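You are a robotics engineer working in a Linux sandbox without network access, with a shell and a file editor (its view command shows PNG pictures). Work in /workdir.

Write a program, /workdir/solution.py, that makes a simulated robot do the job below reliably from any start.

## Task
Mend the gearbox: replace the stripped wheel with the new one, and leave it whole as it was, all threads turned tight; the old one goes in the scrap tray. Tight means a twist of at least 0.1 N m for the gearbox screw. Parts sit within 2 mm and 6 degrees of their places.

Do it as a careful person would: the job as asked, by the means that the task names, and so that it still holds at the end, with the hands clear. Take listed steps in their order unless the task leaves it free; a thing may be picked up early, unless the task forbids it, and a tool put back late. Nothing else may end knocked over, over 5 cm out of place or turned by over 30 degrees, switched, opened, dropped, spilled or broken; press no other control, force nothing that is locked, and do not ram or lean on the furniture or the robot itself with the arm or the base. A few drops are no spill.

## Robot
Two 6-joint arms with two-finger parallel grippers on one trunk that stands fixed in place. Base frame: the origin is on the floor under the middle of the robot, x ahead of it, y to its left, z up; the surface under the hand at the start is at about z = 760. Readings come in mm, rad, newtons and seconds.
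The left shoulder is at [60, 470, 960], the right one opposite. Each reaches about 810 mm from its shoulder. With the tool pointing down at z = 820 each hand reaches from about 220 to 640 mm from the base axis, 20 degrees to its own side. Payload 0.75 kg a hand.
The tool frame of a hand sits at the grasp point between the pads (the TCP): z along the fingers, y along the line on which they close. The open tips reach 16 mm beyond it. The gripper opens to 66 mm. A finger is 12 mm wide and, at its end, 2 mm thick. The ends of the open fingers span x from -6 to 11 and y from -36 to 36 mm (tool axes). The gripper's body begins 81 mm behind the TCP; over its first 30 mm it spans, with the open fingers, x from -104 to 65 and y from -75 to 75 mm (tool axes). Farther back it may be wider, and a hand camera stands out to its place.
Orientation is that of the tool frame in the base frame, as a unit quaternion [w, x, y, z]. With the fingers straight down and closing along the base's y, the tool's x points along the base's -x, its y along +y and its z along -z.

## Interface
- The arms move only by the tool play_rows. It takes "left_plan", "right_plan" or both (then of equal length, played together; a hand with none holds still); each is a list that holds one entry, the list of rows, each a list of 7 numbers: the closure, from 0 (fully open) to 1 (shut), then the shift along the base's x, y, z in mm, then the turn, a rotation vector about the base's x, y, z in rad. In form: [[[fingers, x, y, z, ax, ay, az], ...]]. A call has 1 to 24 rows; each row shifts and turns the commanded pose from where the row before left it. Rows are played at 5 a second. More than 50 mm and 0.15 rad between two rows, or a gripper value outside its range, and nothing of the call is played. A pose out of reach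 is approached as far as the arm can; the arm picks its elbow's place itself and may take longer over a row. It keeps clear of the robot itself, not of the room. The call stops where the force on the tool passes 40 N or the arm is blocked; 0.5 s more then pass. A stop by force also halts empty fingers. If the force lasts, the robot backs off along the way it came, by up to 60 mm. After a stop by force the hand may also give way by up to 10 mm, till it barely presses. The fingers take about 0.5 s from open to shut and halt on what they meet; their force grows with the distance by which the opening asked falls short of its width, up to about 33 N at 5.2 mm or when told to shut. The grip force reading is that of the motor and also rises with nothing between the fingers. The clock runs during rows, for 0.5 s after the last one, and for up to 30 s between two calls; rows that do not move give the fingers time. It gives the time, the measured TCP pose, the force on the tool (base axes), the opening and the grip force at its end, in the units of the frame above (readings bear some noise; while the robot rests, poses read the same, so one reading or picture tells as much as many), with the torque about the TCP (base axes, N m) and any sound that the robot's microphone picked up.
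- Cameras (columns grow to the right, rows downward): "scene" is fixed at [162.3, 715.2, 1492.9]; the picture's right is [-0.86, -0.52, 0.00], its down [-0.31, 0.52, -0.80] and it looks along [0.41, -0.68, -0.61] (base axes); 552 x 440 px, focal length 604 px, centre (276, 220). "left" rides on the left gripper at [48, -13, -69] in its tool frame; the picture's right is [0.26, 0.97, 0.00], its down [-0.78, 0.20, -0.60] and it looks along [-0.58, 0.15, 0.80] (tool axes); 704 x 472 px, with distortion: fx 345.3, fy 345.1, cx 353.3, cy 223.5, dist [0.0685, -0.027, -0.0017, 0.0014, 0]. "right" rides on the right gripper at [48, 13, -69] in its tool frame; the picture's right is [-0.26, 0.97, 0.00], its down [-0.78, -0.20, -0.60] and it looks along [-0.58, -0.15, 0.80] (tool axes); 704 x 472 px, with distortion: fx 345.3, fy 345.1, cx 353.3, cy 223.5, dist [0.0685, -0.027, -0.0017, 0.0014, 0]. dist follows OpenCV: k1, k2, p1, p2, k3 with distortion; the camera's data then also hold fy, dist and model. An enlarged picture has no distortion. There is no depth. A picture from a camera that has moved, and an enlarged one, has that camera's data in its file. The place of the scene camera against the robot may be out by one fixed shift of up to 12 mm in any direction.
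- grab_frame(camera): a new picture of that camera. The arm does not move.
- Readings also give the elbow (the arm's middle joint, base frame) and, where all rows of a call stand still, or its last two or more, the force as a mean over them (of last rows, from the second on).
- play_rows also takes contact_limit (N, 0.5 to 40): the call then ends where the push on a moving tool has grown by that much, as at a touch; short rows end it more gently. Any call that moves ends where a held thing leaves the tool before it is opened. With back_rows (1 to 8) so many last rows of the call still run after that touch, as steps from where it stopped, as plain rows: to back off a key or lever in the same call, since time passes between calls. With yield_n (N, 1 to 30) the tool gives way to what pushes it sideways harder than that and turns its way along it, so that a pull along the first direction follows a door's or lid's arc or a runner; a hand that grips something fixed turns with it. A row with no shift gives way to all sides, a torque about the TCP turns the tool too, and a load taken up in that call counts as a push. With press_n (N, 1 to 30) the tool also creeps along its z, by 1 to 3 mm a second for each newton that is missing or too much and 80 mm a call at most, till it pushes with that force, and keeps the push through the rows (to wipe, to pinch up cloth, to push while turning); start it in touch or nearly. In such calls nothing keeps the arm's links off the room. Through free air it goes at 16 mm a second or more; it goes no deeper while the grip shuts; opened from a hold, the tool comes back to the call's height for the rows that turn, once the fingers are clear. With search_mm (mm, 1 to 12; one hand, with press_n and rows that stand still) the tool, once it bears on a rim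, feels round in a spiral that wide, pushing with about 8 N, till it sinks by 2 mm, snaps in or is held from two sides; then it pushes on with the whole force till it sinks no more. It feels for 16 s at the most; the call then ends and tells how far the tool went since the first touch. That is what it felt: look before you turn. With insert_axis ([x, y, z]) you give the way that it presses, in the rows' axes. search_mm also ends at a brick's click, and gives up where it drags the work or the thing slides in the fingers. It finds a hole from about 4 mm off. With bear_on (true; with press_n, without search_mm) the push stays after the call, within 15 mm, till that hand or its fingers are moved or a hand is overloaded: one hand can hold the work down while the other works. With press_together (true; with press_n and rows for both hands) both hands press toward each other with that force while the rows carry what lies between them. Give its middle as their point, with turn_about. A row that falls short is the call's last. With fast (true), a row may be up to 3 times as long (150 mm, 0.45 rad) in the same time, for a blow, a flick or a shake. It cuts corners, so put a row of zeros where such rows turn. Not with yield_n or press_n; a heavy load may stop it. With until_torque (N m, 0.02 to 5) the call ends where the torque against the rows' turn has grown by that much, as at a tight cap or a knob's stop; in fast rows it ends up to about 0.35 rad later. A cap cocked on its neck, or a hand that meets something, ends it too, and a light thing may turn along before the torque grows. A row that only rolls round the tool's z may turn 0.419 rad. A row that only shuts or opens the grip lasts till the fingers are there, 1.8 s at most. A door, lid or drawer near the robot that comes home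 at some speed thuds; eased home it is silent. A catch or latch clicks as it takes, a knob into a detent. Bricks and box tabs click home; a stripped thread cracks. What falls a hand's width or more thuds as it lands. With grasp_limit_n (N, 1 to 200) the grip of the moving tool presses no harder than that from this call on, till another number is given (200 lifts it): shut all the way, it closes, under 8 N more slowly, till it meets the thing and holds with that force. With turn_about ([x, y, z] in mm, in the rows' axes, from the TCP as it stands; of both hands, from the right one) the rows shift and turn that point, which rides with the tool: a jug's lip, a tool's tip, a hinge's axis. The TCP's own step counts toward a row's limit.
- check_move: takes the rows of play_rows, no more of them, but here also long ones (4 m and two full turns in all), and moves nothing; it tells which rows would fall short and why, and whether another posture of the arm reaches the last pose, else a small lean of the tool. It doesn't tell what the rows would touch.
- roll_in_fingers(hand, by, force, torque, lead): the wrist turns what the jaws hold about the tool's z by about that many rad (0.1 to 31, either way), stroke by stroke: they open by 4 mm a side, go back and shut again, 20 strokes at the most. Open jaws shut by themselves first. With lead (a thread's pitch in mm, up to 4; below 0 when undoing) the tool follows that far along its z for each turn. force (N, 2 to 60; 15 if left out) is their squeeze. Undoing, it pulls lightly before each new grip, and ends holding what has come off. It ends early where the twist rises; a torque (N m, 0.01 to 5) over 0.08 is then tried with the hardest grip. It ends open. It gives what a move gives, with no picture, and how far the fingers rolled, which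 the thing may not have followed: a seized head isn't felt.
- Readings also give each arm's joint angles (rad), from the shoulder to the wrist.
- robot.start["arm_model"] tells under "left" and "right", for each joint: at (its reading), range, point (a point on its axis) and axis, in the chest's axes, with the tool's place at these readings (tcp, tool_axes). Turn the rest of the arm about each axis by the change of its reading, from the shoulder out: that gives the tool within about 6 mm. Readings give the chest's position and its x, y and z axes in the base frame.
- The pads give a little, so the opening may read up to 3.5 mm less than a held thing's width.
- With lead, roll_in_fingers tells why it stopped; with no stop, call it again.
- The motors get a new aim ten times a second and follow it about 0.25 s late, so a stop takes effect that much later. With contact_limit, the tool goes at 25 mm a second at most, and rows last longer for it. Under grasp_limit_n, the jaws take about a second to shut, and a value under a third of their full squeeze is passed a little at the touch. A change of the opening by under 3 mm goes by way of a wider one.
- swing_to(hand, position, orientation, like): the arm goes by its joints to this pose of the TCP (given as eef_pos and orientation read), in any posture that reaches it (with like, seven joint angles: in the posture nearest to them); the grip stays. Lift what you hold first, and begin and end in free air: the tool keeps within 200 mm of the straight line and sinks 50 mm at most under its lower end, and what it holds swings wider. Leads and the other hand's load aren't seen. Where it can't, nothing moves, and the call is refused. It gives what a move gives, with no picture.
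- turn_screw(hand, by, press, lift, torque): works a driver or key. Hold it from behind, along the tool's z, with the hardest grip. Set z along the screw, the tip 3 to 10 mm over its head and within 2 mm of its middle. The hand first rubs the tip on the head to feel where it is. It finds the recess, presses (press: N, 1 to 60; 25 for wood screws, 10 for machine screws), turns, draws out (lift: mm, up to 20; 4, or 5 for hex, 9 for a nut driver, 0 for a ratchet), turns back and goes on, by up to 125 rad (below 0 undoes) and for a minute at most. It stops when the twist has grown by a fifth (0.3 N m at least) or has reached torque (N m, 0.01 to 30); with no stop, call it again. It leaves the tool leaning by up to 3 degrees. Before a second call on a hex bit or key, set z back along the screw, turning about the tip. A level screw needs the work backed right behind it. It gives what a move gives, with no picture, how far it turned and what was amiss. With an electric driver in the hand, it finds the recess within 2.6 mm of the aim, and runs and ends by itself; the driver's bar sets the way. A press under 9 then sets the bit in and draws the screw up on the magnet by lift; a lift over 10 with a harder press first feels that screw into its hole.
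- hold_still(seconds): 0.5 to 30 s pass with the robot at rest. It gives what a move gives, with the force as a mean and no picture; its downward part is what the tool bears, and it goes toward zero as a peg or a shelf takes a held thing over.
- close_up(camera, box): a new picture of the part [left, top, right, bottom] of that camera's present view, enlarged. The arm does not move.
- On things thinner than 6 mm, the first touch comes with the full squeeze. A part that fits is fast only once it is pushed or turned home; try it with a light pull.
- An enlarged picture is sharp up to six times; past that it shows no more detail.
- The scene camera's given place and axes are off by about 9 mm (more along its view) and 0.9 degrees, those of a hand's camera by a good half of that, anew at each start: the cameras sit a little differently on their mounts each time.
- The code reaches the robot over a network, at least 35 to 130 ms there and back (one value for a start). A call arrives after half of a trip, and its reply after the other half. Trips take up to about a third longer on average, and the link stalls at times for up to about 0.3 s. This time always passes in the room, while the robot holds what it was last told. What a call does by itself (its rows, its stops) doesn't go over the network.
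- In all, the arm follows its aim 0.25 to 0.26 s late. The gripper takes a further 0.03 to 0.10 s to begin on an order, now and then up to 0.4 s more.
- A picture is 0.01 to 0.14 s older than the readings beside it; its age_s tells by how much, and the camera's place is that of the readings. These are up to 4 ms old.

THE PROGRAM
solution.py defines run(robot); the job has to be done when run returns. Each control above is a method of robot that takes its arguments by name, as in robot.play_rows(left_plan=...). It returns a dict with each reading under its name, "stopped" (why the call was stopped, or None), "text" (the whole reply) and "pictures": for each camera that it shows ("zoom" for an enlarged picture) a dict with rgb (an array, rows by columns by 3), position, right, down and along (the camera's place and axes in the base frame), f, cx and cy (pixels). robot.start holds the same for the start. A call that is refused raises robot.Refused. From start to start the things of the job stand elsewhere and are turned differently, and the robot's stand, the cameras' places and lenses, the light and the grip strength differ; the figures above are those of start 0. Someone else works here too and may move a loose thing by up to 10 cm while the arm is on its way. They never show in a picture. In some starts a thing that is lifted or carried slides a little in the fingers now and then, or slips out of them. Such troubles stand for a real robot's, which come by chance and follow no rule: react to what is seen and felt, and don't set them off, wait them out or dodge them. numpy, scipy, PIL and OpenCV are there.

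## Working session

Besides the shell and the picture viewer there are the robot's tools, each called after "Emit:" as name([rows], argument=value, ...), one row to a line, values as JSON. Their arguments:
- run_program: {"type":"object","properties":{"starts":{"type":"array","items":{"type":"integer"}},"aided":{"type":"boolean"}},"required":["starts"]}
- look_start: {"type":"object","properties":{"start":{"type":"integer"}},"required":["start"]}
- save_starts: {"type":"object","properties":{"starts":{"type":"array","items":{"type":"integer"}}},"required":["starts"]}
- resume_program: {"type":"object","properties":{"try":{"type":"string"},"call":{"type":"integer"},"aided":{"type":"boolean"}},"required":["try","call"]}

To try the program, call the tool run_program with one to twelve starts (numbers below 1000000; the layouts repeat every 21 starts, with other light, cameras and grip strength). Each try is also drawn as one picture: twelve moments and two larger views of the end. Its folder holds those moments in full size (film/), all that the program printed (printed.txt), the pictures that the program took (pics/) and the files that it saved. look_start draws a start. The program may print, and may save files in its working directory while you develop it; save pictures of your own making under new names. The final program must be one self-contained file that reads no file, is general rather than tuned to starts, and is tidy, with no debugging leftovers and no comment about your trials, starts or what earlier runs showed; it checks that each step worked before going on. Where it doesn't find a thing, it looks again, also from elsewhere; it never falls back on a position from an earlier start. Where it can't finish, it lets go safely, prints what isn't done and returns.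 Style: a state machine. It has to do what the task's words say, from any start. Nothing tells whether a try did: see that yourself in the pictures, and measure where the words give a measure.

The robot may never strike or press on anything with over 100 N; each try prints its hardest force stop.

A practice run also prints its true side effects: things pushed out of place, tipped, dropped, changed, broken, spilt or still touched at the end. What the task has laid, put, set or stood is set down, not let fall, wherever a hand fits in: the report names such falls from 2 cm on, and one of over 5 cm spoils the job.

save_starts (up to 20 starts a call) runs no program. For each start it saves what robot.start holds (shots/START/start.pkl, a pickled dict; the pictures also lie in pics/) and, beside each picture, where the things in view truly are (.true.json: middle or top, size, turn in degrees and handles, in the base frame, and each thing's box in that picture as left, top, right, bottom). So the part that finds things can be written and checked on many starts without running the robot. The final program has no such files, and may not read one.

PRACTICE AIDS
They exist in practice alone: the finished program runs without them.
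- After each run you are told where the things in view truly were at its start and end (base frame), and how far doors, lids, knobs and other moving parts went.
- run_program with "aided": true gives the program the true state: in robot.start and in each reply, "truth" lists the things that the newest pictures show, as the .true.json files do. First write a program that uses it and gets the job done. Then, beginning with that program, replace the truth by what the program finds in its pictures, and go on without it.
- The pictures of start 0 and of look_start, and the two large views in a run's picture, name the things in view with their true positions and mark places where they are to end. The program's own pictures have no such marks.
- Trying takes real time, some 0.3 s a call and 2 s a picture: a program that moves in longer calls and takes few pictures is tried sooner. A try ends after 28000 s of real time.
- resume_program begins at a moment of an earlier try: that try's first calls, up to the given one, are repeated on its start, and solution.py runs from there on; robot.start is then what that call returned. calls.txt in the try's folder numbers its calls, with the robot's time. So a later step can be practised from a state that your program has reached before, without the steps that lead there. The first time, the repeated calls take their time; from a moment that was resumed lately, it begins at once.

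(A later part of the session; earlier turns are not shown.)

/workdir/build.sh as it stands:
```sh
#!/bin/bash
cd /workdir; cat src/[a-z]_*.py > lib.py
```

```bash
cd /workdir && cat src/f_job.py
```

```text
# ---------------------------------------------------------------- finding and moving the parts

BOARD_HEIGHT = 772.0
CARRY_HEIGHT = 76.0
ASKEW = 0.3  # rad of tilt from which a part is first laid flat
# Where each camera first looks at the board from: the point below the hand, its height, the hand's roll.
SURVEY = {"right": [((0, -70), 170, 0.0), ((10, -130), 150, 1.7), ((-10, -90), 140, -1.7), ((-20, -50), 115, 0.3)],
          "left": [((10, 70), 170, 0.0), ((20, 130), 150, -1.7), ((10, 90), 140, 1.7), ((10, 50), 115, -0.3)]}
SEARCH = [(20, 200), (110, 180), (-40, 110), (80, 300), (-60, 280), (90, 40), (0, 0),
          (-50, -120), (90, -140), (60, -270)]
LEVEL = [2, 2, .4, .02, .02, .1]
TILTED = [4, 4, 6, .2, .2, .1]
SLANTED = [3, 3, 5, .12, .12, .15]
SEATED = [.5, .5, 3, .03, .03, .03]
HELD = [3, .7, 3, .02, .1, .03]
SLID = [4, .7, 4, .05, .3, .1]


def aloft(pose):
    return raised(pose, CARRY_HEIGHT + 45 * np.sin(tilt_of(pose)) - pose[2, 3])


def propped(part, azimuth, angle):
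    """The pose, from lying flat, of a part that is tipped on its rim along an azimuth."""
    rim = np.sign(angle) * part.radius * heading(azimuth)
    return frame(rim, angle * np.cross(UP, heading(azimuth))) @ frame(-rim)


def discs(part, pose):
    return [(*carry(pose, (x, 0, 0))[:2], radius) for x, radius in part.footprint]


def recognised(view, part, fit, share=0.6):
    x, y = fit.pose[:2, 3]
    return (fit.share > share and fit.count > 0.3 * len(part.shape.points) and -160 < x < 185 and abs(y) < 420
            and view.colour(carry(fit.pose, part.face)) == part.colour)


def lying_flat(part, pose):
    """The pose made level, at the height at which the part can lie there."""
    point = pose[:3, 3] * [1, 1, 0]
    if part is TRAY or np.abs(point - TRAY_PLACE).max() < 45:
        height = TRAY_PLACE[2]
    elif norm(point) < 20:
        height = part.seat
    else:
        height = 0 if np.all(np.abs(point - BOARD_MIDDLE)[:2] < np.array(BOARD_SIZE) / 2) else -BOARD_THICKNESS
    return frame(point + UP * height, UP * yaw_of(pose))


def spot(view, part, guess, half):
    """The pose of a part in a view, sought in a square round a guess; None if it is not there."""
    def merit(fit):
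        return fit.score - 10 * abs(np.sin(yaw_of(fit.pose) - yaw_of(guess)))

    if part is TRAY:
        view = view.in_red()
    seeds = [guess] + [pose for _, pose in likely_places([view], part.shape, guess, half, 1, 3)]
    seeds = [lying_flat(part, seed) for seed in seeds]
    if not part.round:
        seeds = [seed @ frame(turn=UP * yaw) for seed in seeds for yaw in np.arange(12) * np.pi / 12]
    fits = sorted((Fit([view], part.shape, seed, LEVEL, reaches=(5, 3)) for seed in seeds), key=merit, reverse=True)
    level = [fit for fit in fits if recognised(view, part, fit)]
    if level and level[0].share > 0.8:
        return level[0].pose
    tilted = [Fit([view], part.shape, fit.guess, TILTED, starts=12, reaches=(10, 6)) for fit in fits[:3]]
    ranked = [(merit(fit) + 6, fit) for fit in level]
    ranked += [(merit(fit), fit) for fit in tilted if recognised(view, part, fit)]
    return max(ranked, key=lambda entry: entry[0])[1].pose if ranked else None


def spot_slanted(view, part, point, half, share):
    """The pose of a part that leans on something or lies on top of it."""
    yaws = [0.0] if part.round else np.arange(12) * np.pi / 12
    fit = max((Fit([view], part.shape, seed, SLANTED, starts=3, reaches=(10, 6))
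               for seed in view.likely_slants(part, point, half)), key=lambda fit: fit.score)
    fit = max((Fit([view], part.shape, fit.pose @ frame(turn=UP * yaw), SLANTED) for yaw in yaws),
              key=lambda fit: fit.score)
    return fit.pose if recognised(view, part, fit, share) else None


def hints(view, part, point, half):
    """Poses in which a view seems to show the part: on the board, on the table beside it, or askew."""
    for height in (0, -BOARD_THICKNESS):
        pose = spot(view, part, frame((*point[:2], height)), half)
        if pose is not None:
            yield pose
    pose = None if part is TRAY else spot_slanted(view, part, point, half, 0.55)
    if pose is not None:
        yield pose


class Bench:
    """Both arms, and what is known of where the parts are."""

    def __init__(self, robot):
        self.robot = robot
        self.arms = {name: Arm(robot, name) for name in ("right", "left")}
        self.at_work = None
        self.held = None
        self.gearbox = frame(turn=UP * EAR_BEARING)
        self.places = {part: self.seat(part) for part in (COVER, RING, OLD_WHEEL)}
        self.places[TRAY] = frame(TRAY_PLACE)
        self.taken = []  # discs on the board where something was in the way
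        self.tried = []  # tool poses in which a part that lay badly was reached for

    def seat(self, part):
        return raised(self.gearbox, part.seat)

    def use(self, arm):
        """Park the other arm, so that this one has the room."""
        if self.at_work not in (None, arm):
            self.at_work.travel(self.at_work.rest_pose())
        self.at_work = arm
        return arm

    def nearest_arm(self, *points):
        return min(self.arms.values(), key=lambda arm: max(arm.distance(point) for point in points))

    # -- looking

    def locate_kit(self, attempt):
        """Find the board, and teach each arm where it truly is. Each attempt looks from other places."""
        self.use(None)
        pictures = {}
        for arm in self.arms.values():
            arm.forget()
            if attempt:
                point = np.array([260 + 15 * attempt, arm.side * (230 - 15 * attempt), 1075])
                arm.travel(hand_pose(point, 0.2 * (-1) ** attempt), gap=FULL_GAP)
            pictures[arm] = [arm.picture() if attempt else arm.first_picture]
        views = {arm: arm.view_of(pictures[arm][0]) for arm in self.arms.values()}
        kit = find_board(views.values(), BOARD_HEIGHT)
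        for arm, view in views.items():
            arm.rough_kit = kit
            arm.sight_board(view)
            arm.swing_to(arm.joints_for(arm.rest_pose()))
        for arm in self.arms.values():
            self.use(arm)
            sightings = 0
            for point, height, roll in SURVEY[arm.name]:
                away = np.r_[point, 0] - arm.shoulder * [1, 1, 0]
                place = arm.shoulder * [1, 1, 0] + away * min(1, 545 / norm(away)) + UP * (height + 8 * attempt)
                arm.travel(hand_pose(place, bearing(away), roll=roll + 0.3 * np.sin(2 * attempt)), gap=FULL_GAP)
                pictures[arm].append(arm.picture())
                sightings += arm.sight_board(arm.view_of(pictures[arm][-1]))
            if sightings < 3 or not arm.sight_fingers(pictures[arm]):
                raise Trouble(f"the {arm.name} camera does not make out the board and the fingers")

    def look_at(self, arm, point, roll=0.0, distance=76):
        point = np.r_[point[:2], max(point[2], 30)]

        def outlook(lean):
            return [hand_pose(point, arm.azimuth(point), lean, roll, grip=(18 - 0.3 * distance, 0, distance))]

        self.use(arm).travel(*outlook(arm.least_lean(outlook)), gap=FULL_GAP)
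        return arm.look()

    def look_for(self, arm, part, guess):
        """A view of the place where the part should be, and its pose there or None."""
        if part is not COVER and norm(guess[:2, 3]) < 8:
            view = self.open_gearbox(arm)
            if self.is_seated(part, view):
                return view, self.seat(part)
        else:
            middle = carry(guess, UP * part.height / 2)
            roll = wrapped(bearing(-guess[:3, 2]) - arm.azimuth(middle)) * (tilt_of(guess) > ASKEW)
            view = self.look_at(arm, middle, np.clip(roll, -2.5, 2.5), distance=140 if part is TRAY else 76)
        flat = lying_flat(part, guess)
        if part is not TRAY and (tilt_of(guess) > ASKEW or guess[2, 3] > flat[2, 3] + 10):
            return view, spot_slanted(view, part, guess[:3, 3], 20, 0.62)
        return view, spot(view, part, guess, 25)

    def search(self, arm, part):
        """Looks where the part was last, round about there, and then from one lookout after the other."""
        last = self.places.get(part, frame((*SEARCH[0], 0)))
        if part in self.places:
            view, pose = self.look_for(arm, part, last)
            yield pose
            yield from (self.look_for(arm, part, hint)[1] for hint in hints(view, part, last[:3, 3], 130))
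        for roll in (0.0, 1.7, -1.7):
            for point in sorted(np.c_[SEARCH, np.zeros(len(SEARCH))], key=lambda point: norm(point - last[:3, 3])):
                view = self.look_at(self.nearest_arm(point), point, roll, distance=150)
                yield from (self.look_for(arm, part, hint)[1] for hint in hints(view, part, point, 160))

    def find(self, part, arm):
        """Where the part is now, as this arm sees it."""
        for pose in self.search(arm, part):
            if pose is not None:
                if part is COVER and pose[:3, 0] @ self.places[part][:3, 0] < 0:
                    pose = pose @ frame(turn=UP * np.pi)  # both ears look alike; it keeps the way round that it had
                self.places[part] = pose
                return pose
        raise Trouble(f"the {part.name} is nowhere to be seen")

    def open_gearbox(self, arm):
        """A view into the gearbox, which also tells how it stands in its cradle."""
        for roll in (0.0, 0.6, -0.6):
            view = self.look_at(arm, UP * 40, roll)
            fit = Fit([view], HOUSING, self.gearbox, [1.5, 1.5, .2, .003, .003, .02], starts=8)
            if fit.share > 0.48 and fit.count > 60:
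                self.gearbox = frame(fit.pose[:3, 3] * [1, 1, 0], UP * yaw_of(fit.pose))
                return view
        raise Trouble("the open gearbox is not to be made out")

    def is_seated(self, part, view):
        fit = Fit([view], part.shape, self.seat(part), SEATED, starts=4)
        return recognised(view, part, fit, 0.48) and norm(fit.step[:3]) < 1.8 and norm(fit.step[3:]) < 0.06

    def obstacles(self, part):
        """x, y and radius of what else takes up room on the board."""
        return np.array(FIXTURES + self.taken + [disc for other, pose in self.places.items() if other is not part
                                                 for disc in discs(other, pose)])

    def free_place(self, part, yaws):
        """A pose on the board, at one of these yaws, that leaves room round the part and is near the gearbox."""
        others = self.obstacles(part)

        def merit(pose):
            room = min((norm(others[:, :2] - (x, y), axis=1) - others[:, 2] - radius).min()
                       for x, y, radius in discs(part, pose))
            return min(room, 22) - 0.03 * norm(pose[:2, 3])

        rim = part.footprint[0][1]
        return max((frame((x, y, 0), UP * yaw) for yaw in yaws
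                    for x in np.arange(rim - 88, 115, 6) for y in np.arange(70, 298 - rim, 6)), key=merit)

    def tray_floor(self, yaw=0.0):
        return frame(self.places[TRAY][:3, 3], UP * yaw)

    def spare_place(self, part, yaw):
        return self.tray_floor(yaw) if part is OLD_WHEEL else self.free_place(part, [yaw])

    def hindrance(self, part):
        """The way toward what the part leans on or lies too near to for a plain grip; None if it lies well."""
        pose = self.places[part]
        if tilt_of(pose) > ASKEW:
            return -pose[:3, 2] * [1, 1, 0]
        if part is RING and norm(pose[:2, 3]) > 8:
            x, y, radius = min(self.obstacles(part), key=lambda disc: norm(disc[:2] - pose[:2, 3]) - disc[2])
            if norm((x, y) - pose[:2, 3]) < radius + 24:
                return (x, y, pose[2, 3]) - pose[:3, 3]
        return None

    # -- handling

    def rescues(self, arm, part, gap):
        """Ways to lay flat a part that lies askew or hemmed in: their merit, the grasp, and the pose to let go in."""
        source, fingers = self.places[part], finger_points(gap)
        toward = bearing(self.hindrance(part) @ source[:3, :3])
        for turn in (0, -0.5, 0.5, -1, 1):
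            place = self.spare_place(part, yaw_of(self.gearbox) + turn)
            for azimuth, lean in product(toward + np.arange(12) * np.pi / 6, np.radians(np.arange(-60, 61, 7.5))):
                if part.round:
                    place = frame(place[:3, 3], UP * (arm.azimuth(place[:3, 3]) - azimuth + turn))
                grasp = grasp_pose(UP * part.tips, azimuth, lean)
                target = place @ propped(part, azimuth, lean - np.clip(lean, -0.3, 0.55))
                palms = np.vstack([carry(pose @ grasp, PALM) for pose in (source, target)])
                headroom = min(clearance(palms), palms[:, 2].min() - 36)
                room = clearance(carry(source @ grasp, fingers))
                if headroom > 3 and room > -1.5:
                    failed = self.times_tried(source @ grasp)
                    awkward = 2 * abs(lean - 0.15) + abs(np.sin(azimuth - toward)) + 0.3 * abs(turn) + 2 * failed
                    yield 0.5 * min(headroom, 25) + 5 * min(room, 3) - 15 * awkward, arm, grasp, target

    def times_tried(self, tool):
        return sum(norm(step_between(tool, other) * [1, 1, 1, 60, 60, 60]) < 30 for other in self.tried)

    def best_move(self, part, source, moves):
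        """The arm, the grasp and the target of the best move within reach; the arm that saw the part goes first."""
        for _, arm, grasp, target in sorted(moves, key=lambda move: -move[0] - 15 * (move[1] is self.at_work)):
            if all(arm.reaches(pose @ grasp, bend=0.55) for pose in (source, target, aloft(source), aloft(target))):
                if arm is not self.at_work:
                    self.look_at(arm, source[:3, 3])
                self.tried.append(source @ grasp)
                return arm, grasp, target
        raise Trouble(f"the {part.name} lies where no hand can take it")

    def salvage(self, part):
        """Pick up a part that lies badly and lay it flat."""
        source, gap, depth = self.places[part], part.width + (8 if part is RING else 14), 1.8
        x, y, z = carry(inv(self.gearbox), source[:3, 3])
        if part is RING and 15 < np.hypot(x, y) < 34 and z < 36:
            # Inside the housing half of it is hidden, but it only fits between the wheel's hub and the wall.
            source, depth = self.gearbox @ frame(26 * heading(bearing((x, y))) + 29.5 * UP), 3.2
            self.places[part] = source
        moves = [move for arm in self.arms.values() for move in self.rescues(arm, part, gap)]
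        arm, grasp, target = self.best_move(part, source, moves)
        self.pick(arm, part, source, source @ grasp, gap, within=(4, 3, depth))
        self.lay_down(target)

    def find_ready(self, part, arm):
        """Find a part so that it can be taken; one that lies badly is first laid flat."""
        for _ in range(3):
            pose = self.find(part, arm)
            if self.hindrance(part) is None:
                return pose
            self.salvage(part)
        raise Trouble(f"the {part.name} does not come to lie flat")

    def take(self, arm, part, target, azimuth):
        """Pick a part up where it was just seen, such that at the target the fingers lean along the azimuth."""
        def grasp(lean):
            return grasp_pose(UP * part.tips, azimuth - yaw_of(target), lean)

        source = self.places[part]
        if part.round:
            source = source @ frame(turn=UP * (arm.azimuth(source[:3, 3]) - azimuth + yaw_of(target) - yaw_of(source)))
        stations = (source, target, aloft(source), aloft(target))
        lean = arm.least_lean(lambda lean: [pose @ grasp(lean) for pose in stations])
        self.pick(arm, part, source, source @ grasp(lean), part.width + 14, within=(2, 2.5, 1.4))

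    def pick(self, arm, part, pose, tool, gap, within):
        rise = part.height - part.tips + 10
        self.use(arm).travel(raised(tool, rise + 8), gap=gap)
        arm.come_down(tool, UP * rise, within)
        self.grip(part, pose, tool)
        self.lift()

    def grip(self, part, pose, tool):
        arm = self.at_work
        arm.set_gap(0)
        if not part.fills(arm.gap):
            raise Trouble(f"the fingers missed the {part.name}")
        in_hand = inv(arm.tool) @ pose
        in_hand[1, 3] = (inv(tool) @ pose)[1, 3]
        self.held = (part, in_hand)

    def lift(self):
        arm, (part, in_hand) = self.at_work, self.held
        rise = (aloft(arm.tool @ in_hand) - arm.tool @ in_hand)[2, 3]
        if rise > 0:
            arm.glide(*[raised(arm.tool, z) for z in np.linspace(0, rise, int(rise / 15) + 2)[1:]])
        self.check_grip()

    def check_grip(self):
        part = self.held[0]
        if not part.fills(self.at_work.gap):
            raise Trouble(f"the {part.name} has left the fingers")

    def check_hold(self):
        """Make sure that the part is still in the fingers, and see how it sits there."""
        arm, (part, in_hand) = self.at_work, self.held
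        self.check_grip()
        if part is SCREW:  # the fingers hide it
            return True
        view = arm.look_closely(carry(arm.tool, TIP), 280) if part is RING else arm.view_of(arm.picture())
        for spread, starts in ((HELD, 12), (SLID, 60)):
            fit = Fit([view], part.shape, arm.tool @ in_hand, spread, pivot=arm.tool @ frame((3, 0, 13)),
                      starts=starts, reaches=(16, 10, 6))
            if fit.share > 0.6:
                self.held = (part, inv(arm.tool) @ fit.pose)
                return True
        return False

    def carry_to(self, target):
        arm, (part, in_hand) = self.at_work, self.held
        if part is SCREW:
            return arm.travel(aloft(target) @ inv(in_hand))
        start = aloft(arm.tool @ in_hand)
        way = step_between(start, aloft(target))
        count = int(max(norm(way[:3]) / 45, norm(way[3:]) / 0.3)) + 1
        arm.swing_to(arm.joints)
        arm.glide(*[stepped(start, way * k / count) @ inv(in_hand) for k in range(1, count + 1)], learn=0.6)

    def lay_down(self, target):
        """Carry the held part to a free place, and let go once it rests there."""
        arm, part = self.at_work, self.held[0]
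        self.carry_to(target)
        self.check_hold()
        tool = target @ inv(self.held[1])
        arm.come_down(raised(tool, 10), UP * 16, within=(3, 3, 3.5))
        if self.lower(tool, 10) > 5.5:
            self.taken.append((*target[:2, 3], 20))
            raise Trouble(f"something is in the way of the {part.name}")
        self.release()

    def insert(self, target):
        """Carry the held part over the gearbox, bring it down to its seat and let go."""
        arm, part = self.at_work, self.held[0]
        self.carry_to(target)
        for nudge in [np.zeros(3)] * 2 + [1.3 * heading(k * TURN / 3) * (part is not RING) for k in range(3)]:
            if not self.check_hold():
                raise Trouble(f"the {part.name} sits badly in the fingers")
            tool = frame(nudge) @ target @ inv(self.held[1])
            arm.come_down(raised(tool, part.entry + 5), UP * 16, within=(1.2, 1.0, 2.5))
            if part is RING:
                # Pressed, the thin ring would cock: it is set over the shaft's tip and slides the last few mm.
                on_tip = raised(tool, part.entry - 2)
                arm.go([arm.edge_to(on_tip)])
                if arm.miss(on_tip)[2] < -2:
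                    arm.go([arm.edge_to(on_tip, press=1)])
                if arm.is_at(on_tip, within=(1.7, 1.4, 2.5)):
                    return self.release()
            elif self.lower(tool, part.entry + 5) < min(4.5, part.entry / 2):
                return self.release()
            self.lift()
        raise Trouble(f"the {part.name} does not go down to its place")

    def lower(self, tool, height):
        """Go down to a pose in steps and press lightly; tells how far above it the hand has come to a halt."""
        arm = self.at_work
        for z in np.linspace(height, -3, int((height + 3) / 9) + 2)[1:]:
            step = raised(tool, max(z, 0))
            arm.go([arm.edge_to(step, press=max(-z, 0))])
            if arm.miss(step)[2] < -5:
                break
        return -arm.miss(tool)[2]

    def release(self):
        arm, (part, in_hand) = self.at_work, self.held
        self.places[part], self.held = arm.tool @ in_hand, None
        arm.set_gap(part.width + 12)
        arm.glide(raised(arm.tool, part.height - part.tips + 20))

    def let_go(self):
        """Set down what is held, free the fingers and lift them clear."""
        arm = self.at_work
        for way in (self.set_aside, self.set_down):
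            if self.held is not None and self.held[0].fills(arm.gap):
                try:
                    way(arm, *self.held)
                except (Trouble, self.robot.Refused) as trouble:
                    print(f"setting down: {trouble}")
        if self.held is not None:
            part, in_hand = self.held
            self.places[part], self.held = lying_flat(part, arm.tool @ in_hand), None
        if arm is not None:
            arm.trace([min(max(arm.gap + 5, 14), FULL_GAP), arm.nudged(arm.joints, UP * 30)])

    def set_aside(self, arm, part, in_hand):
        self.lift()
        self.lay_down(self.spare_place(part, yaw_of(arm.tool @ in_hand)))

    def set_down(self, arm, part, in_hand):
        height = (arm.tool @ in_hand)[2, 3]
        self.lower(raised(arm.tool, -height), height)
        self.release()
```

```bash
cd /workdir && ./build.sh && cp dev_mix.py solution.py && python3 -c "import harness"
```

```text
(no output)
```

Emit:
run_program(starts=[180,181,182,183,184,185,186,187,188,189], aided=true)

```text
start 180: the program ran to its end; ended at 1803 s after 1086 calls; force stops 0; side effects: none; picture: runs/056_start180/film.png
truly, at the start (base frame, mm): wheel middle [322.0, 283.0, 786.0], turned 146.0 degrees; gearbox cover middle [355.0, 90.0, 824.0], turned -125.0 degrees; gearbox screw middle [387.0, 135.0, 812.0], turned -90.0 degrees; gearbox screw middle [324.0, 45.0, 812.0], turned -90.0 degrees; scrap top [450.0, -180.0, 776.0], turned -90.0 degrees; yellow stubby screwdriver middle [325.0, -161.0, 820.0], turned 96.0 degrees; spare wiper motor middle [373.0, 31.0, 802.0], turned -90.0 degrees; scrap tray middle [450.0, -180.0, 785.0], turned -90.0 degrees; gearbox kit board middle [395.0, 70.0, 784.0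], turned -90.0 degrees; red motor switch middle [588.0, -160.0, 878.0], turned to 12.0 degrees (shut -12.0, open 12.0); black switch box middle [588.0, -160.0, 865.0], turned -90.0 degrees; red battery lead middle [643.0, 0.0, 880.0]; red supply lead middle [600.0, -300.0, 861.0]; black battery lead middle [701.0, -177.0, 895.0]; loose-ended white wire middle [704.0, -224.0, 880.0]; lead battery middle [743.0, -31.0, 908.0], turned -85.0 degrees
truly, at the end (base frame, mm): wheel middle [322.0, 283.0, 786.0], turned 146.0 degrees; gearbox cover middle [353.0, 91.0, 824.0], turned -123.0 degrees; gearbox screw middle [343.0, 173.0, 776.0], turned 43.0 degrees; gearbox screw middle [322.0, 46.0, 818.0], turned -120.0 degrees; scrap top [450.0, -180.0, 776.0], turned -90.0 degrees; yellow stubby screwdriver middle [325.0, -162.0, 820.0], turned 96.0 degrees; scrap tray middle [450.0, -180.0, 785.0], turned -90.0 degrees; red supply lead middle [600.0, -300.0, 861.0]; black test lead middle [619.0, -393.0, 871.0]; red motor switch middle [588.0, -160.0, 878.0], turned to 12.0 degrees (shut -12.0, open 12.0); black switch box middle [588.0, -160.0, 865.0], turned -90.0 degrees; black crocodile clip middle [667.0, -345.0, 886.0], turned -90.0 degrees; white sensor cable middle [661.0, -447.0, 872.0]; yellow pointer middle [687.0, -290.0, 901.0], turned to 97.0 degrees (shut 0.0, open 140.0); gearbox kit board middle [395.0, 70.0, 784.0], turned -90.0 degrees; black crocodile clip middle [696.0, -321.0, 893.0], turned -90.0 degrees
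truly, parts that move: red motor switch turns from -12 (shut) to 12 (open) degrees: 12 at the start, 12 to 12 on the way, 12 at the end; yellow pointer turns from 0 (shut) to 140 (open) degrees: 97 at the start, 97 to 97 on the way, 97 at the end
0@0 1@33 2@223 [243] DROP T(31,44,46 y137 t0) T(-31,-46,46 y-154 t0) T(0,-1,34 y-124 t0)
[243] take off the cover: the cover has left the fingers
2@244 [319] DROP T(24,51,46 y113 t83) T(-33,-46,47 y-127 t75) T(-3,2,34 y-124 t0)
[319] take off the cover: the cover has left the fingers
2@320 [477] take off the cover: a screw is nowhere to be seen
2@478 [538] take off the cover: the screw does not go down to its place
2@549 [757] DROP T(-12,83,4 y43 t73) T(-33,-44,46 y-120 t0) T(-2,1,34 y-123 t0)
[757] take off the cover: the cover has left the fingers
2@758 [927] take off the cover: a screw is nowhere to be seen
2@928 [1083] take off the cover: a screw is nowhere to be seen
[1084] Not done: take off the cover; take off the thrust ring; put the stripped wheel in the scrap tray; fit the new wheel; fit the thrust ring; fit the cover; turn the screws tight; take the hands away
[1086] LAST T(-12,83,4 y43 t73) T(-33,-44,46 y-120 t0) T(-2,1,34 y-123 t0)
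[1086] END t 1803 cpu 603

start 181: the program ran to its end; ended at 572 s after 372 calls; force stops 0; side effects: none; picture: runs/056_start181/film.png
truly, at the start (base frame, mm): wheel middle [365.0, 226.0, 786.0], turned 18.0 degrees; gearbox cover middle [405.0, 40.0, 824.0], turned -125.0 degrees; gearbox screw middle [437.0, 85.0, 812.0], turned -90.0 degrees; gearbox screw middle [374.0, -5.0, 812.0], turned -90.0 degrees; scrap top [500.0, -230.0, 776.0], turned -90.0 degrees; yellow stubby screwdriver middle [375.0, -211.0, 820.0], turned 96.0 degrees; spare wiper motor middle [423.0, -19.0, 802.0], turned -90.0 degrees; gearbox kit board middle [445.0, 20.0, 784.0], turned -90.0 degrees; scrap tray middle [500.0, -230.0, 785.0], turned -90.0 degrees; gearbox leaflet middle [690.0, 334.0, 893.0], turned -90.0 degrees; red motor switch middle [638.0, -210.0, 878.0], turned to 12.0 degrees (shut -12.0, open 12.0); black switch box middle [638.0, -210.0, 865.0], turned -90.0 degrees
truly, at the end (base frame, mm): wheel middle [365.0, 226.0, 786.0], turned 18.0 degrees; brass thrust ring middle [407.0, 42.0, 821.0], turned -90.0 degrees; gearbox cover middle [442.0, 170.0, 789.0], turned -80.0 degrees; gearbox screw middle [436.0, 225.0, 783.0], turned 128.0 degrees; gearbox screw middle [325.0, 24.0, 776.0], turned 105.0 degrees; stripped wheel middle [405.0, 42.0, 805.0], turned -90.0 degrees; scrap top [500.0, -230.0, 776.0], turned -90.0 degrees; gearbox kit board middle [445.0, 20.0, 784.0], turned -90.0 degrees; spare wiper motor middle [423.0, -17.0, 805.0], turned -90.0 degrees; yellow stubby screwdriver middle [375.0, -211.0, 820.0], turned 96.0 degrees; gearbox leaflet middle [690.0, 334.0, 893.0], turned -90.0 degrees; scrap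 tray middle [500.0, -230.0, 785.0], turned -90.0 degrees; red battery lead middle [693.0, -50.0, 880.0]; red supply lead middle [650.0, -350.0, 861.0]; red motor switch middle [638.0, -210.0, 878.0], turned to 12.0 degrees (shut -12.0, open 12.0); black switch box middle [638.0, -210.0, 865.0], turned -90.0 degrees
truly, parts that move: red motor switch turns from -12 (shut) to 12 (open) degrees: 12 at the start, 12 to 12 on the way, 12 at the end; yellow pointer turns from 0 (shut) to 140 (open) degrees: 97 at the start, 97 to 97 on the way, 97 at the end
0@0 1@33 2@221 [241] DROP T(32,46,46 y94 t0) T(-31,-44,46 y136 t0) T(0,1,34 y-125 t0)
[241] take off the cover: the cover has left the fingers
2@242 [323] DROP T(33,47,46 y93 t6) T(-80,-16,4 y105 t74) T(3,3,31 y-126 t6)
[323] take off the cover: the cover has left the fingers
2@324 [344] DROP T(36,46,46 y80 t53) T(-80,-16,4 y105 t74) T(2,3,31 y-125 t5)
[344] take off the cover: the cover has left the fingers
2@345 3@372 [372] LAST T(31,185,11 y128 t51) T(-80,-16,4 y105 t74) T(37,130,0 y-80 t0)
[372] END t 572 cpu 27

start 182: the program ran to its end; ended at 870 s after 589 calls; force stops 0; side effects: none; picture: runs/056_start182/film.png
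truly, at the start (base frame, mm): wheel middle [599.0, 168.0, 786.0], turned 65.0 degrees; gearbox cover middle [455.0, 90.0, 824.0], turned -125.0 degrees; gearbox screw middle [487.0, 135.0, 812.0], turned -90.0 degrees; gearbox screw middle [424.0, 45.0, 812.0], turned -90.0 degrees; scrap top [550.0, -180.0, 776.0], turned -90.0 degrees; yellow stubby screwdriver middle [425.0, -161.0, 820.0], turned 96.0 degrees; spare wiper motor middle [473.0, 31.0, 802.0], turned -90.0 degrees; scrap tray middle [550.0, -180.0, 785.0], turned -90.0 degrees; gearbox kit board middle [495.0, 70.0, 784.0], turned -90.0 degrees; red motor switch middle [688.0, -160.0, 878.0], turned to 12.0 degrees (shut -12.0, open 12.0); black switch box middle [688.0, -160.0, 865.0], turned -90.0 degrees; red battery lead middle [743.0, 0.0, 880.0]; red supply lead middle [700.0, -300.0, 861.0]
truly, at the end (base frame, mm): wheel middle [599.0, 168.0, 786.0], turned 65.0 degrees; brass thrust ring middle [453.0, 92.0, 817.0], turned -89.0 degrees; gearbox cover middle [420.0, 220.0, 789.0], turned -126.0 degrees; gearbox screw middle [452.0, 264.0, 779.0], turned 57.0 degrees; gearbox screw middle [389.0, 175.0, 780.0], turned -18.0 degrees; stripped wheel middle [453.0, 92.0, 800.0], turned -89.0 degrees; scrap top [550.0, -180.0, 776.0], turned -90.0 degrees; gearbox kit board middle [495.0, 70.0, 784.0], turned -90.0 degrees; spare wiper motor middle [472.0, 33.0, 802.0], turned -89.0 degrees; yellow stubby screwdriver middle [425.0, -162.0, 820.0], turned 96.0 degrees; gearbox leaflet middle [776.0, 367.0, 893.0], turned -88.0 degrees; scrap tray middle [550.0, -180.0, 785.0], turned -90.0 degrees; red battery lead middle [743.0, 0.0, 880.0]; red supply lead middle [700.0, -300.0, 861.0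]; black test lead middle [719.0, -393.0, 871.0]
truly, parts that move: red motor switch turns from -12 (shut) to 12 (open) degrees: 12 at the start, 12 to 12 on the way, 12 at the end
0@0 1@33 2@246 [266] DROP T(33,44,46 y38 t0) T(-31,-46,46 y-49 t0) T(1,-1,34 y-125 t0)
[266] take off the cover: the cover has left the fingers
2@267 [344] DROP T(30,47,47 y51 t37) T(-36,-42,45 y-59 t36) T(-2,2,34 y-127 t3)
[344] take off the cover: the cover has left the fingers
2@345 [364] DROP T(29,47,46 y58 t0) T(-30,-45,46 y-76 t70) T(-2,2,34 y-125 t0)
[364] take off the cover: the cover has left the fingers
2@365 [420] take off the cover: the fingers missed the screw
2@421 3@589 [589] LAST T(-3,174,7 y57 t0) T(-66,85,8 y-18 t2) T(-35,130,0 y-126 t0)
[589] END t 870 cpu 94

start 183: the program ran to its end; ended at 1593 s after 961 calls; force stops 0; side effects: none; picture: runs/056_start183/film.png
truly, at the start (base frame, mm): wheel middle [496.0, 402.0, 783.0], turned 144.0 degrees; gearbox cover middle [405.0, 90.0, 824.0], turned -125.0 degrees; gearbox screw middle [437.0, 135.0, 812.0], turned -90.0 degrees; gearbox screw middle [374.0, 45.0, 812.0], turned -90.0 degrees; scrap top [500.0, -180.0, 776.0], turned -90.0 degrees; yellow stubby screwdriver middle [375.0, -161.0, 820.0], turned 96.0 degrees; spare wiper motor middle [423.0, 31.0, 802.0], turned -90.0 degrees; gearbox kit board middle [445.0, 70.0, 784.0], turned -90.0 degrees; scrap tray middle [500.0, -180.0, 785.0], turned -90.0 degrees; red motor switch middle [638.0, -161.0, 878.0], turned to 12.0 degrees (shut -12.0, open 12.0); black switch box middle [638.0, -160.0, 865.0], turned -90.0 degrees; red battery lead middle [693.0, 0.0, 880.0]; red crocodile clip middle [759.0, -28.0, 963.0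], turned -85.0 degrees; red supply lead middle [650.0, -300.0, 861.0]; black battery lead middle [751.0, -177.0, 895.0]
truly, at the end (base frame, mm): wheel middle [496.0, 402.0, 783.0], turned 144.0 degrees; gearbox cover middle [405.0, 90.0, 824.0], turned -125.0 degrees; gearbox screw middle [303.0, 1.0, 764.0], turned -56.0 degrees; scrap top [500.0, -180.0, 776.0], turned -90.0 degrees; yellow stubby screwdriver middle [375.0, -162.0, 820.0], turned 96.0 degrees; gearbox kit board middle [445.0, 70.0, 784.0], turned -90.0 degrees; spare wiper motor middle [423.0, 30.0, 802.0], turned -90.0 degrees; scrap tray middle [500.0, -180.0, 785.0], turned -90.0 degrees; gearbox leaflet middle [708.0, 358.0, 893.0], turned -88.0 degrees; red supply lead middle [650.0, -300.0, 861.0]; black test lead middle [669.0, -394.0, 871.0]; red motor switch middle [638.0, -161.0, 878.0], turned to 12.0 degrees (shut -12.0, open 12.0); black switch box middle [638.0, -160.0, 865.0], turned -90.0 degrees; black crocodile clip middle [717.0, -345.0, 886.0], turned -90.0 degrees
truly, parts that move: red motor switch turns from -12 (shut) to 12 (open) degrees: 12 at the start, 12 to 12 on the way, 12 at the end; yellow pointer turns from 0 (shut) to 140 (open) degrees: 97 at the start, 97 to 97 on the way, 97 at the end
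0@0 1@33 [167] OUT T(32,44,40 y-90 t0) T(-27,-75,4 y-117 t74)
[242] BACK T(32,44,40 y-90 t0) T(-32,-46,46 y-16 t0)
[261] OUT T(-44,-86,4 y-50 t75)
[329] BACK T(32,44,40 y-90 t0) T(-32,-46,46 y73 t0)
[348] OUT T(-25,-42,49 y79 t53)
[446] BACK T(32,44,40 y-90 t0) T(-32,-45,46 y14 t0)
[465] OUT T(-102,-89,-8 y-56 t74)
[618] a screw is nowhere to be seen
[795] a screw is nowhere to be seen
[960] a screw is nowhere to be seen
[961] END t 1593 cpu 575

start 184: the program ran to its end; ended at 1741 s after 1091 calls; force stops 0; side effects: none; picture: runs/056_start184/film.png
truly, at the start (base frame, mm): wheel middle [451.0, 425.0, 786.0], turned -140.0 degrees; gearbox cover middle [405.0, 140.0, 824.0], turned -125.0 degrees; gearbox screw middle [437.0, 185.0, 812.0], turned -90.0 degrees; gearbox screw middle [374.0, 95.0, 812.0], turned -90.0 degrees; scrap top [500.0, -130.0, 776.0], turned -90.0 degrees; yellow stubby screwdriver middle [375.0, -111.0, 820.0], turned 96.0 degrees; spare wiper motor middle [423.0, 81.0, 802.0], turned -90.0 degrees; gearbox kit board middle [445.0, 120.0, 784.0], turned -90.0 degrees; scrap tray middle [500.0, -130.0, 785.0], turned -90.0 degrees; red motor switch middle [638.0, -111.0, 878.0], turned to 12.0 degrees (shut -12.0, open 12.0); black switch box middle [638.0, -110.0, 865.0], turned -90.0 degrees; red battery lead middle [693.0, 50.0, 880.0]; red supply lead middle [650.0, -250.0, 861.0]; red crocodile clip middle [759.0, 22.0, 963.0], turned -85.0 degrees; black battery lead middle [751.0, -127.0, 895.0]
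truly, at the end (base frame, mm): wheel middle [451.0, 425.0, 786.0], turned -140.0 degrees; gearbox cover middle [404.0, 142.0, 824.0], turned -125.0 degrees; gearbox screw middle [435.0, 187.0, 812.0], turned -71.0 degrees; scrap top [500.0, -130.0, 776.0], turned -90.0 degrees; gearbox kit board middle [445.0, 120.0, 784.0], turned -90.0 degrees; spare wiper motor middle [422.0, 83.0, 802.0], turned -90.0 degrees; red battery lead middle [693.0, 50.0, 880.0]; yellow stubby screwdriver middle [375.0, -112.0, 820.0], turned 96.0 degrees; scrap tray middle [500.0, -130.0, 785.0], turned -90.0 degrees; gearbox leaflet middle [715.0, 413.0, 893.0], turned -97.0 degrees; black switch box middle [638.0, -110.0, 865.0], turned -90.0 degrees; red motor switch middle [638.0, -111.0, 878.0], turned to 12.0 degrees (shut -12.0, open 12.0); red crocodile clip middle [759.0, 22.0, 963.0], turned -85.0 degrees; red supply lead middle [650.0, -250.0, 861.0]; lead battery middle [793.0, 19.0, 908.0], turned -85.0 degrees; black test lead middle [669.0, -344.0, 871.0]
truly, parts that move: red motor switch turns from -12 (shut) to 12 (open) degrees: 12 at the start, 12 to 12 on the way, 12 at the end; yellow pointer turns from 0 (shut) to 140 (open) degrees: 97 at the start, 97 to 97 on the way, 97 at the end
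0@0 1@33 [152] OUT T(70,77,4 y-61 t75) T(-31,-45,40 y-90 t0)
[248] the left hand does not get down to its place
[289] the left hand does not get down to its place
[570] BACK T(31,46,46 y16 t0) T(-31,-45,40 y-89 t0)
[589] OUT T(27,43,46 y11 t56) T(-32,-45,40 y-89 t0)
[661] BACK T(30,46,46 y49 t0) T(-33,-45,40 y-89 t0)
[680] OUT T(75,81,4 y-18 t75) T(-33,-44,40 y-89 t0)
[877] BACK T(30,47,46 y49 t0) T(-32,-43,40 y-90 t0)
[896] OUT T(63,142,4 y31 t74) T(-33,-44,40 y-89 t0)
[1013] BACK T(29,48,46 y106 t0) T(-33,-44,40 y-89 t0)
[1091] IN T(30,47,40 y-71 t0) T(-32,-43,40 y-89 t0)
[1091] END t 1741 cpu 542

start 185: the program ran to its end; ended at 961 s after 602 calls; force stops 0; side effects: none; picture: runs/056_start185/film.png
truly, at the start (base frame, mm): wheel middle [371.0, 264.0, 786.0], turned 135.0 degrees; gearbox cover middle [355.0, 90.0, 824.0], turned -125.0 degrees; gearbox screw middle [387.0, 135.0, 812.0], turned -90.0 degrees; gearbox screw middle [324.0, 45.0, 812.0], turned -90.0 degrees; scrap top [450.0, -180.0, 776.0], turned -90.0 degrees; yellow stubby screwdriver middle [325.0, -161.0, 820.0], turned 96.0 degrees; spare wiper motor middle [373.0, 31.0, 802.0], turned -90.0 degrees; gearbox kit board middle [395.0, 70.0, 784.0], turned -90.0 degrees; scrap tray middle [450.0, -180.0, 785.0], turned -90.0 degrees; red motor switch middle [588.0, -161.0, 878.0], turned to 12.0 degrees (shut -12.0, open 12.0); black switch box middle [588.0, -160.0, 865.0], turned -90.0 degrees; red battery lead middle [643.0, 0.0, 880.0]; red crocodile clip middle [709.0, -28.0, 963.0], turned -85.0 degrees; red supply lead middle [600.0, -300.0, 861.0]
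truly, at the end (base frame, mm): wheel middle [371.0, 264.0, 786.0], turned 135.0 degrees; gearbox cover middle [356.0, 90.0, 824.0], turned -126.0 degrees; gearbox screw middle [388.0, 134.0, 812.0], turned -91.0 degrees; gearbox screw middle [289.0, 135.0, 776.0], turned -146.0 degrees; scrap top [450.0, -180.0, 776.0], turned -90.0 degrees; gearbox kit board middle [395.0, 70.0, 784.0], turned -90.0 degrees; spare wiper motor middle [373.0, 30.0, 802.0], turned -91.0 degrees; yellow stubby screwdriver middle [325.0, -162.0, 820.0], turned 96.0 degrees; scrap tray middle [450.0, -180.0, 785.0], turned -90.0 degrees; red supply lead middle [600.0, -300.0, 861.0]; red battery lead middle [643.0, 0.0, 880.0]; black test lead middle [619.0, -394.0, 871.0]; red motor switch middle [588.0, -161.0, 878.0], turned to 12.0 degrees (shut -12.0, open 12.0); black switch box middle [588.0, -160.0, 865.0], turned -90.0 degrees; black crocodile clip middle [667.0, -345.0, 886.0], turned -90.0 degrees; white sensor cable middle [661.0, -447.0, 872.0]
truly, parts that move: red motor switch turns from -12 (shut) to 12 (open) degrees: 12 at the start, 12 to 12 on the way, 12 at the end; yellow pointer turns from 0 (shut) to 140 (open) degrees: 97 at the start, 97 to 97 on the way, 97 at the end
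0@0 1@33 [155] OUT T(32,44,40 y-90 t0) T(-47,-39,4 y2 t74)
[275] the fingers missed the screw
[492] the left hand does not get down to its place
[601] the left hand does not get down to its place
[602] END t 961 cpu 333

start 186: the program ran to its end; ended at 1520 s after 1019 calls; force stops 0; side effects: none; picture: runs/056_start186/film.png
truly, at the start (base frame, mm): wheel middle [340.0, 209.0, 786.0], turned -9.0 degrees; gearbox cover middle [405.0, 90.0, 824.0], turned -125.0 degrees; gearbox screw middle [437.0, 135.0, 812.0], turned -90.0 degrees; gearbox screw middle [374.0, 45.0, 812.0], turned -90.0 degrees; scrap top [500.0, -180.0, 776.0], turned -90.0 degrees; yellow stubby screwdriver middle [375.0, -161.0, 820.0], turned 96.0 degrees; spare wiper motor middle [423.0, 31.0, 802.0], turned -90.0 degrees; gearbox kit board middle [445.0, 70.0, 784.0], turned -90.0 degrees; scrap tray middle [500.0, -180.0, 785.0], turned -90.0 degrees; red motor switch middle [638.0, -160.0, 878.0], turned to 12.0 degrees (shut -12.0, open 12.0); black switch box middle [638.0, -160.0, 865.0], turned -90.0 degrees; red battery lead middle [693.0, 0.0, 880.0]; red supply lead middle [650.0, -300.0, 861.0]; red crocodile clip middle [759.0, -28.0, 963.0], turned -85.0 degrees; black battery lead middle [751.0, -177.0, 895.0]; gearbox leaflet middle [713.0, 383.0, 893.0], turned -93.0 degrees
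truly, at the end (base frame, mm): wheel middle [340.0, 209.0, 786.0], turned -9.0 degrees; gearbox cover middle [403.0, 92.0, 824.0], turned -124.0 degrees; gearbox screw middle [426.0, 195.0, 776.0], turned 126.0 degrees; gearbox screw middle [372.0, 47.0, 812.0], turned -89.0 degrees; scrap top [500.0, -180.0, 776.0], turned -90.0 degrees; spare wiper motor middle [422.0, 33.0, 802.0], turned -89.0 degrees; gearbox kit board middle [445.0, 70.0, 784.0], turned -90.0 degrees; yellow stubby screwdriver middle [375.0, -162.0, 820.0], turned 96.0 degrees; scrap tray middle [500.0, -180.0, 785.0], turned -90.0 degrees; red motor switch middle [638.0, -160.0, 878.0], turned to 12.0 degrees (shut -12.0, open 12.0); black switch box middle [638.0, -160.0, 865.0], turned -90.0 degrees; red battery lead middle [693.0, 0.0, 880.0]; red crocodile clip middle [759.0, -28.0, 963.0], turned -85.0 degrees; red supply lead middle [650.0, -300.0, 861.0]; black battery lead middle [751.0, -177.0, 895.0]; lead battery middle [793.0, -31.0, 908.0], turned -85.0 degrees
truly, parts that move: red motor switch turns from -12 (shut) to 12 (open) degrees: 12 at the start, 12 to 12 on the way, 12 at the end
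0@0 1@33 [165] OUT T(44,59,7 y-148 t180) T(-33,-44,40 y-89 t0)
[296] the screw does not go down to its place
[386] BACK T(29,47,46 y-87 t0) T(-33,-44,40 y-89 t0)
[405] OUT T(30,66,4 y-78 t74) T(-33,-44,40 y-89 t0)
[476] the screw does not go down to its place
[554] BACK T(28,48,46 y-26 t0) T(-33,-44,40 y-89 t0)
[573] OUT T(81,70,4 y-86 t74) T(-33,-44,40 y-89 t0)
[733] the screw does not go down to its place
[1019] too many looks
[1019] END t 1519 cpu 548

start 187: the program ran to its end; ended at 688 s after 474 calls; force stops 0; side effects: none; picture: runs/056_start187/film.png
truly, at the start (base frame, mm): wheel middle [462.0, 422.0, 786.0], turned -113.0 degrees; gearbox cover middle [405.0, 140.0, 824.0], turned -125.0 degrees; gearbox screw middle [437.0, 185.0, 812.0], turned -90.0 degrees; gearbox screw middle [374.0, 95.0, 812.0], turned -90.0 degrees; scrap top [500.0, -130.0, 776.0], turned -90.0 degrees; yellow stubby screwdriver middle [375.0, -111.0, 820.0], turned 96.0 degrees; spare wiper motor middle [423.0, 81.0, 802.0], turned -90.0 degrees; scrap tray middle [500.0, -130.0, 785.0], turned -90.0 degrees; gearbox kit board middle [445.0, 120.0, 784.0], turned -90.0 degrees; red motor switch middle [638.0, -111.0, 878.0], turned to 12.0 degrees (shut -12.0, open 12.0); black switch box middle [638.0, -110.0, 865.0], turned -90.0 degrees; red battery lead middle [693.0, 50.0, 880.0]; red supply lead middle [650.0, -250.0, 861.0]; red crocodile clip middle [759.0, 22.0, 963.0], turned -85.0 degrees; black battery lead middle [751.0, -127.0, 895.0]; loose-ended white wire middle [754.0, -174.0, 880.0]
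truly, at the end (base frame, mm): wheel middle [462.0, 422.0, 786.0], turned -113.0 degrees; brass thrust ring middle [406.0, 142.0, 821.0], turned -91.0 degrees; gearbox cover middle [369.0, 269.0, 789.0], turned -124.0 degrees; gearbox screw middle [401.0, 315.0, 779.0], turned 30.0 degrees; gearbox screw middle [340.0, 223.0, 779.0], turned -22.0 degrees; stripped wheel middle [405.0, 142.0, 805.0], turned -91.0 degrees; scrap top [500.0, -130.0, 776.0], turned -90.0 degrees; gearbox kit board middle [445.0, 120.0, 784.0], turned -90.0 degrees; spare wiper motor middle [423.0, 83.0, 805.0], turned -90.0 degrees; yellow stubby screwdriver middle [375.0, -112.0, 820.0], turned 96.0 degrees; gearbox leaflet middle [724.0, 418.0, 893.0], turned -83.0 degrees; scrap tray middle [500.0, -130.0, 785.0], turned -90.0 degrees; red supply lead middle [650.0, -250.0, 861.0]; black test lead middle [669.0, -344.0, 871.0]; red battery lead middle [693.0, 50.0, 880.0]; red motor switch middle [638.0, -111.0, 878.0], turned to 12.0 degrees (shut -12.0, open 12.0)
truly, parts that move: red motor switch turns from -12 (shut) to 12 (open) degrees: 12 at the start, 12 to 12 on the way, 12 at the end
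0@0 1@33 2@236 [260] DROP T(32,45,46 y151 t0) T(-34,-42,45 y57 t67) T(1,0,34 y-125 t0)
[260] take off the cover: the cover has left the fingers
2@261 [368] DROP T(33,45,48 y157 t33) T(-29,-45,48 y-30 t0) T(1,0,32 y-125 t5)
[368] take off the cover: the cover has left the fingers
2@369 [388] DROP T(29,47,46 y155 t0) T(-33,-44,46 y-20 t0) T(-2,2,34 y-124 t0)
[388] take off the cover: the cover has left the fingers
2@389 3@474 [474] LAST T(-4,175,7 y30 t0) T(-65,83,7 y-22 t0) T(-36,129,0 y-124 t0)
[474] END t 688 cpu 50

start 188: the program ran to its end; ended at 1962 s after 1182 calls; force stops 0; side effects: none; picture: runs/056_start188/film.png
truly, at the start (base frame, mm): wheel middle [501.0, 236.0, 786.0], turned -169.0 degrees; gearbox cover middle [455.0, 40.0, 824.0], turned -125.0 degrees; gearbox screw middle [487.0, 85.0, 812.0], turned -90.0 degrees; gearbox screw middle [424.0, -5.0, 812.0], turned -90.0 degrees; scrap top [550.0, -230.0, 776.0], turned -90.0 degrees; yellow stubby screwdriver middle [425.0, -211.0, 820.0], turned 96.0 degrees; gearbox kit board middle [495.0, 20.0, 784.0], turned -90.0 degrees; spare wiper motor middle [473.0, -19.0, 802.0], turned -90.0 degrees; scrap tray middle [550.0, -230.0, 785.0], turned -90.0 degrees
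truly, at the end (base frame, mm): wheel middle [501.0, 236.0, 786.0], turned -169.0 degrees; gearbox cover middle [453.0, 42.0, 824.0], turned -124.0 degrees; gearbox screw middle [542.0, 137.0, 776.0], turned 119.0 degrees; gearbox screw middle [422.0, -3.0, 812.0], turned -89.0 degrees; scrap top [550.0, -230.0, 776.0], turned -90.0 degrees; yellow stubby screwdriver middle [425.0, -212.0, 820.0], turned 96.0 degrees; spare wiper motor middle [472.0, -17.0, 802.0], turned -89.0 degrees; gearbox kit board middle [495.0, 20.0, 784.0], turned -90.0 degrees; scrap tray middle [550.0, -230.0, 785.0], turned -90.0 degrees; red motor switch middle [688.0, -210.0, 878.0], turned to 12.0 degrees (shut -12.0, open 12.0); black switch box middle [688.0, -210.0, 865.0], turned -90.0 degrees; red battery lead middle [743.0, -50.0, 880.0]; red supply lead middle [700.0, -350.0, 861.0]; red crocodile clip middle [809.0, -78.0, 963.0], turned -85.0 degrees; black battery lead middle [801.0, -227.0, 895.0]; lead battery middle [843.0, -81.0, 908.0], turned -85.0 degrees
truly, parts that move: red motor switch turns from -12 (shut) to 12 (open) degrees: 12 at the start, 12 to 12 on the way, 12 at the end
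0@0 1@33 [155] OUT T(42,113,4 y-26 t75) T(-32,-44,40 y-89 t0)
[276] BACK T(30,47,46 y-164 t0) T(-32,-44,40 y-89 t0)
[295] OUT T(64,77,4 y-97 t74) T(-32,-43,40 y-89 t0)
[315] the fingers missed the screw
[461] BACK T(30,48,46 y164 t0) T(-32,-43,40 y-89 t0)
[480] OUT T(37,64,7 y140 t180) T(-33,-44,40 y-89 t0)
[713] BACK T(29,48,46 y-140 t0) T(-33,-43,40 y-89 t0)
[732] OUT T(87,97,4 y119 t75) T(-33,-43,40 y-89 t0)
[879] a screw is nowhere to be seen
[1032] a screw is nowhere to be seen
[1181] a screw is nowhere to be seen
[1182] END t 1962 cpu 793

start 189: the program ran to its end; ended at 920 s after 606 calls; force stops 0; side effects: none; picture: runs/056_start189/film.png
truly, at the start (base frame, mm): wheel middle [479.0, 178.0, 786.0], turned 69.0 degrees; gearbox cover middle [405.0, -10.0, 824.0], turned -125.0 degrees; gearbox screw middle [437.0, 35.0, 812.0], turned -90.0 degrees; gearbox screw middle [374.0, -55.0, 812.0], turned -90.0 degrees; scrap top [500.0, -280.0, 776.0], turned -90.0 degrees; yellow stubby screwdriver middle [375.0, -261.0, 820.0], turned 96.0 degrees; spare wiper motor middle [423.0, -69.0, 802.0], turned -90.0 degrees; gearbox kit board middle [445.0, -30.0, 784.0], turned -90.0 degrees; scrap tray middle [500.0, -280.0, 785.0], turned -90.0 degrees; red motor switch middle [638.0, -260.0, 878.0], turned to 12.0 degrees (shut -12.0, open 12.0); black switch box middle [638.0, -260.0, 865.0], turned -90.0 degrees; red battery lead middle [693.0, -100.0, 880.0]
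truly, at the end (base frame, mm): wheel middle [479.0, 178.0, 786.0], turned 69.0 degrees; brass thrust ring middle [403.0, -8.0, 817.0], turned -90.0 degrees; gearbox cover middle [369.0, 121.0, 789.0], turned -126.0 degrees; gearbox screw middle [403.0, 165.0, 780.0], turned -10.0 degrees; gearbox screw middle [337.0, 78.0, 780.0], turned -1.0 degrees; stripped wheel middle [403.0, -8.0, 800.0], turned -90.0 degrees; scrap top [500.0, -280.0, 776.0], turned -90.0 degrees; gearbox kit board middle [445.0, -30.0, 784.0], turned -90.0 degrees; yellow stubby screwdriver middle [375.0, -261.0, 820.0], turned 96.0 degrees; spare wiper motor middle [422.0, -67.0, 802.0], turned -89.0 degrees; scrap tray middle [500.0, -280.0, 785.0], turned -90.0 degrees; red motor switch middle [638.0, -260.0, 878.0], turned to 12.0 degrees (shut -12.0, open 12.0); gearbox leaflet middle [724.0, 256.0, 893.0], turned -91.0 degrees; black switch box middle [638.0, -260.0, 865.0], turned -90.0 degrees; red supply lead middle [650.0, -400.0, 861.0]; red battery lead middle [693.0, -100.0, 880.0]
truly, parts that move: red motor switch turns from -12 (shut) to 12 (open) degrees: 12 at the start, 12 to 12 on the way, 12 at the end; yellow pointer turns from 0 (shut) to 140 (open) degrees: 97 at the start, 97 to 97 on the way, 97 at the end
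0@0 1@33 2@216 [238] DROP T(32,45,46 y100 t0) T(-31,-45,46 y-163 t0) T(1,0,34 y-125 t0)
[238] take off the cover: the cover has left the fingers
2@239 [320] DROP T(32,46,46 y-23 t0) T(-32,-44,46 y-165 t0) T(0,1,34 y-125 t0)
[320] take off the cover: the cover has left the fingers
2@321 [401] DROP T(32,43,46 y11 t71) T(-34,-38,46 y-43 t80) T(-1,2,34 y-125 t0)
[401] take off the cover: the cover has left the fingers
2@402 3@606 [606] LAST T(-2,175,8 y-10 t1) T(-68,88,8 y-1 t21) T(-36,131,0 y-126 t0)
[606] END t 920 cpu 95
```

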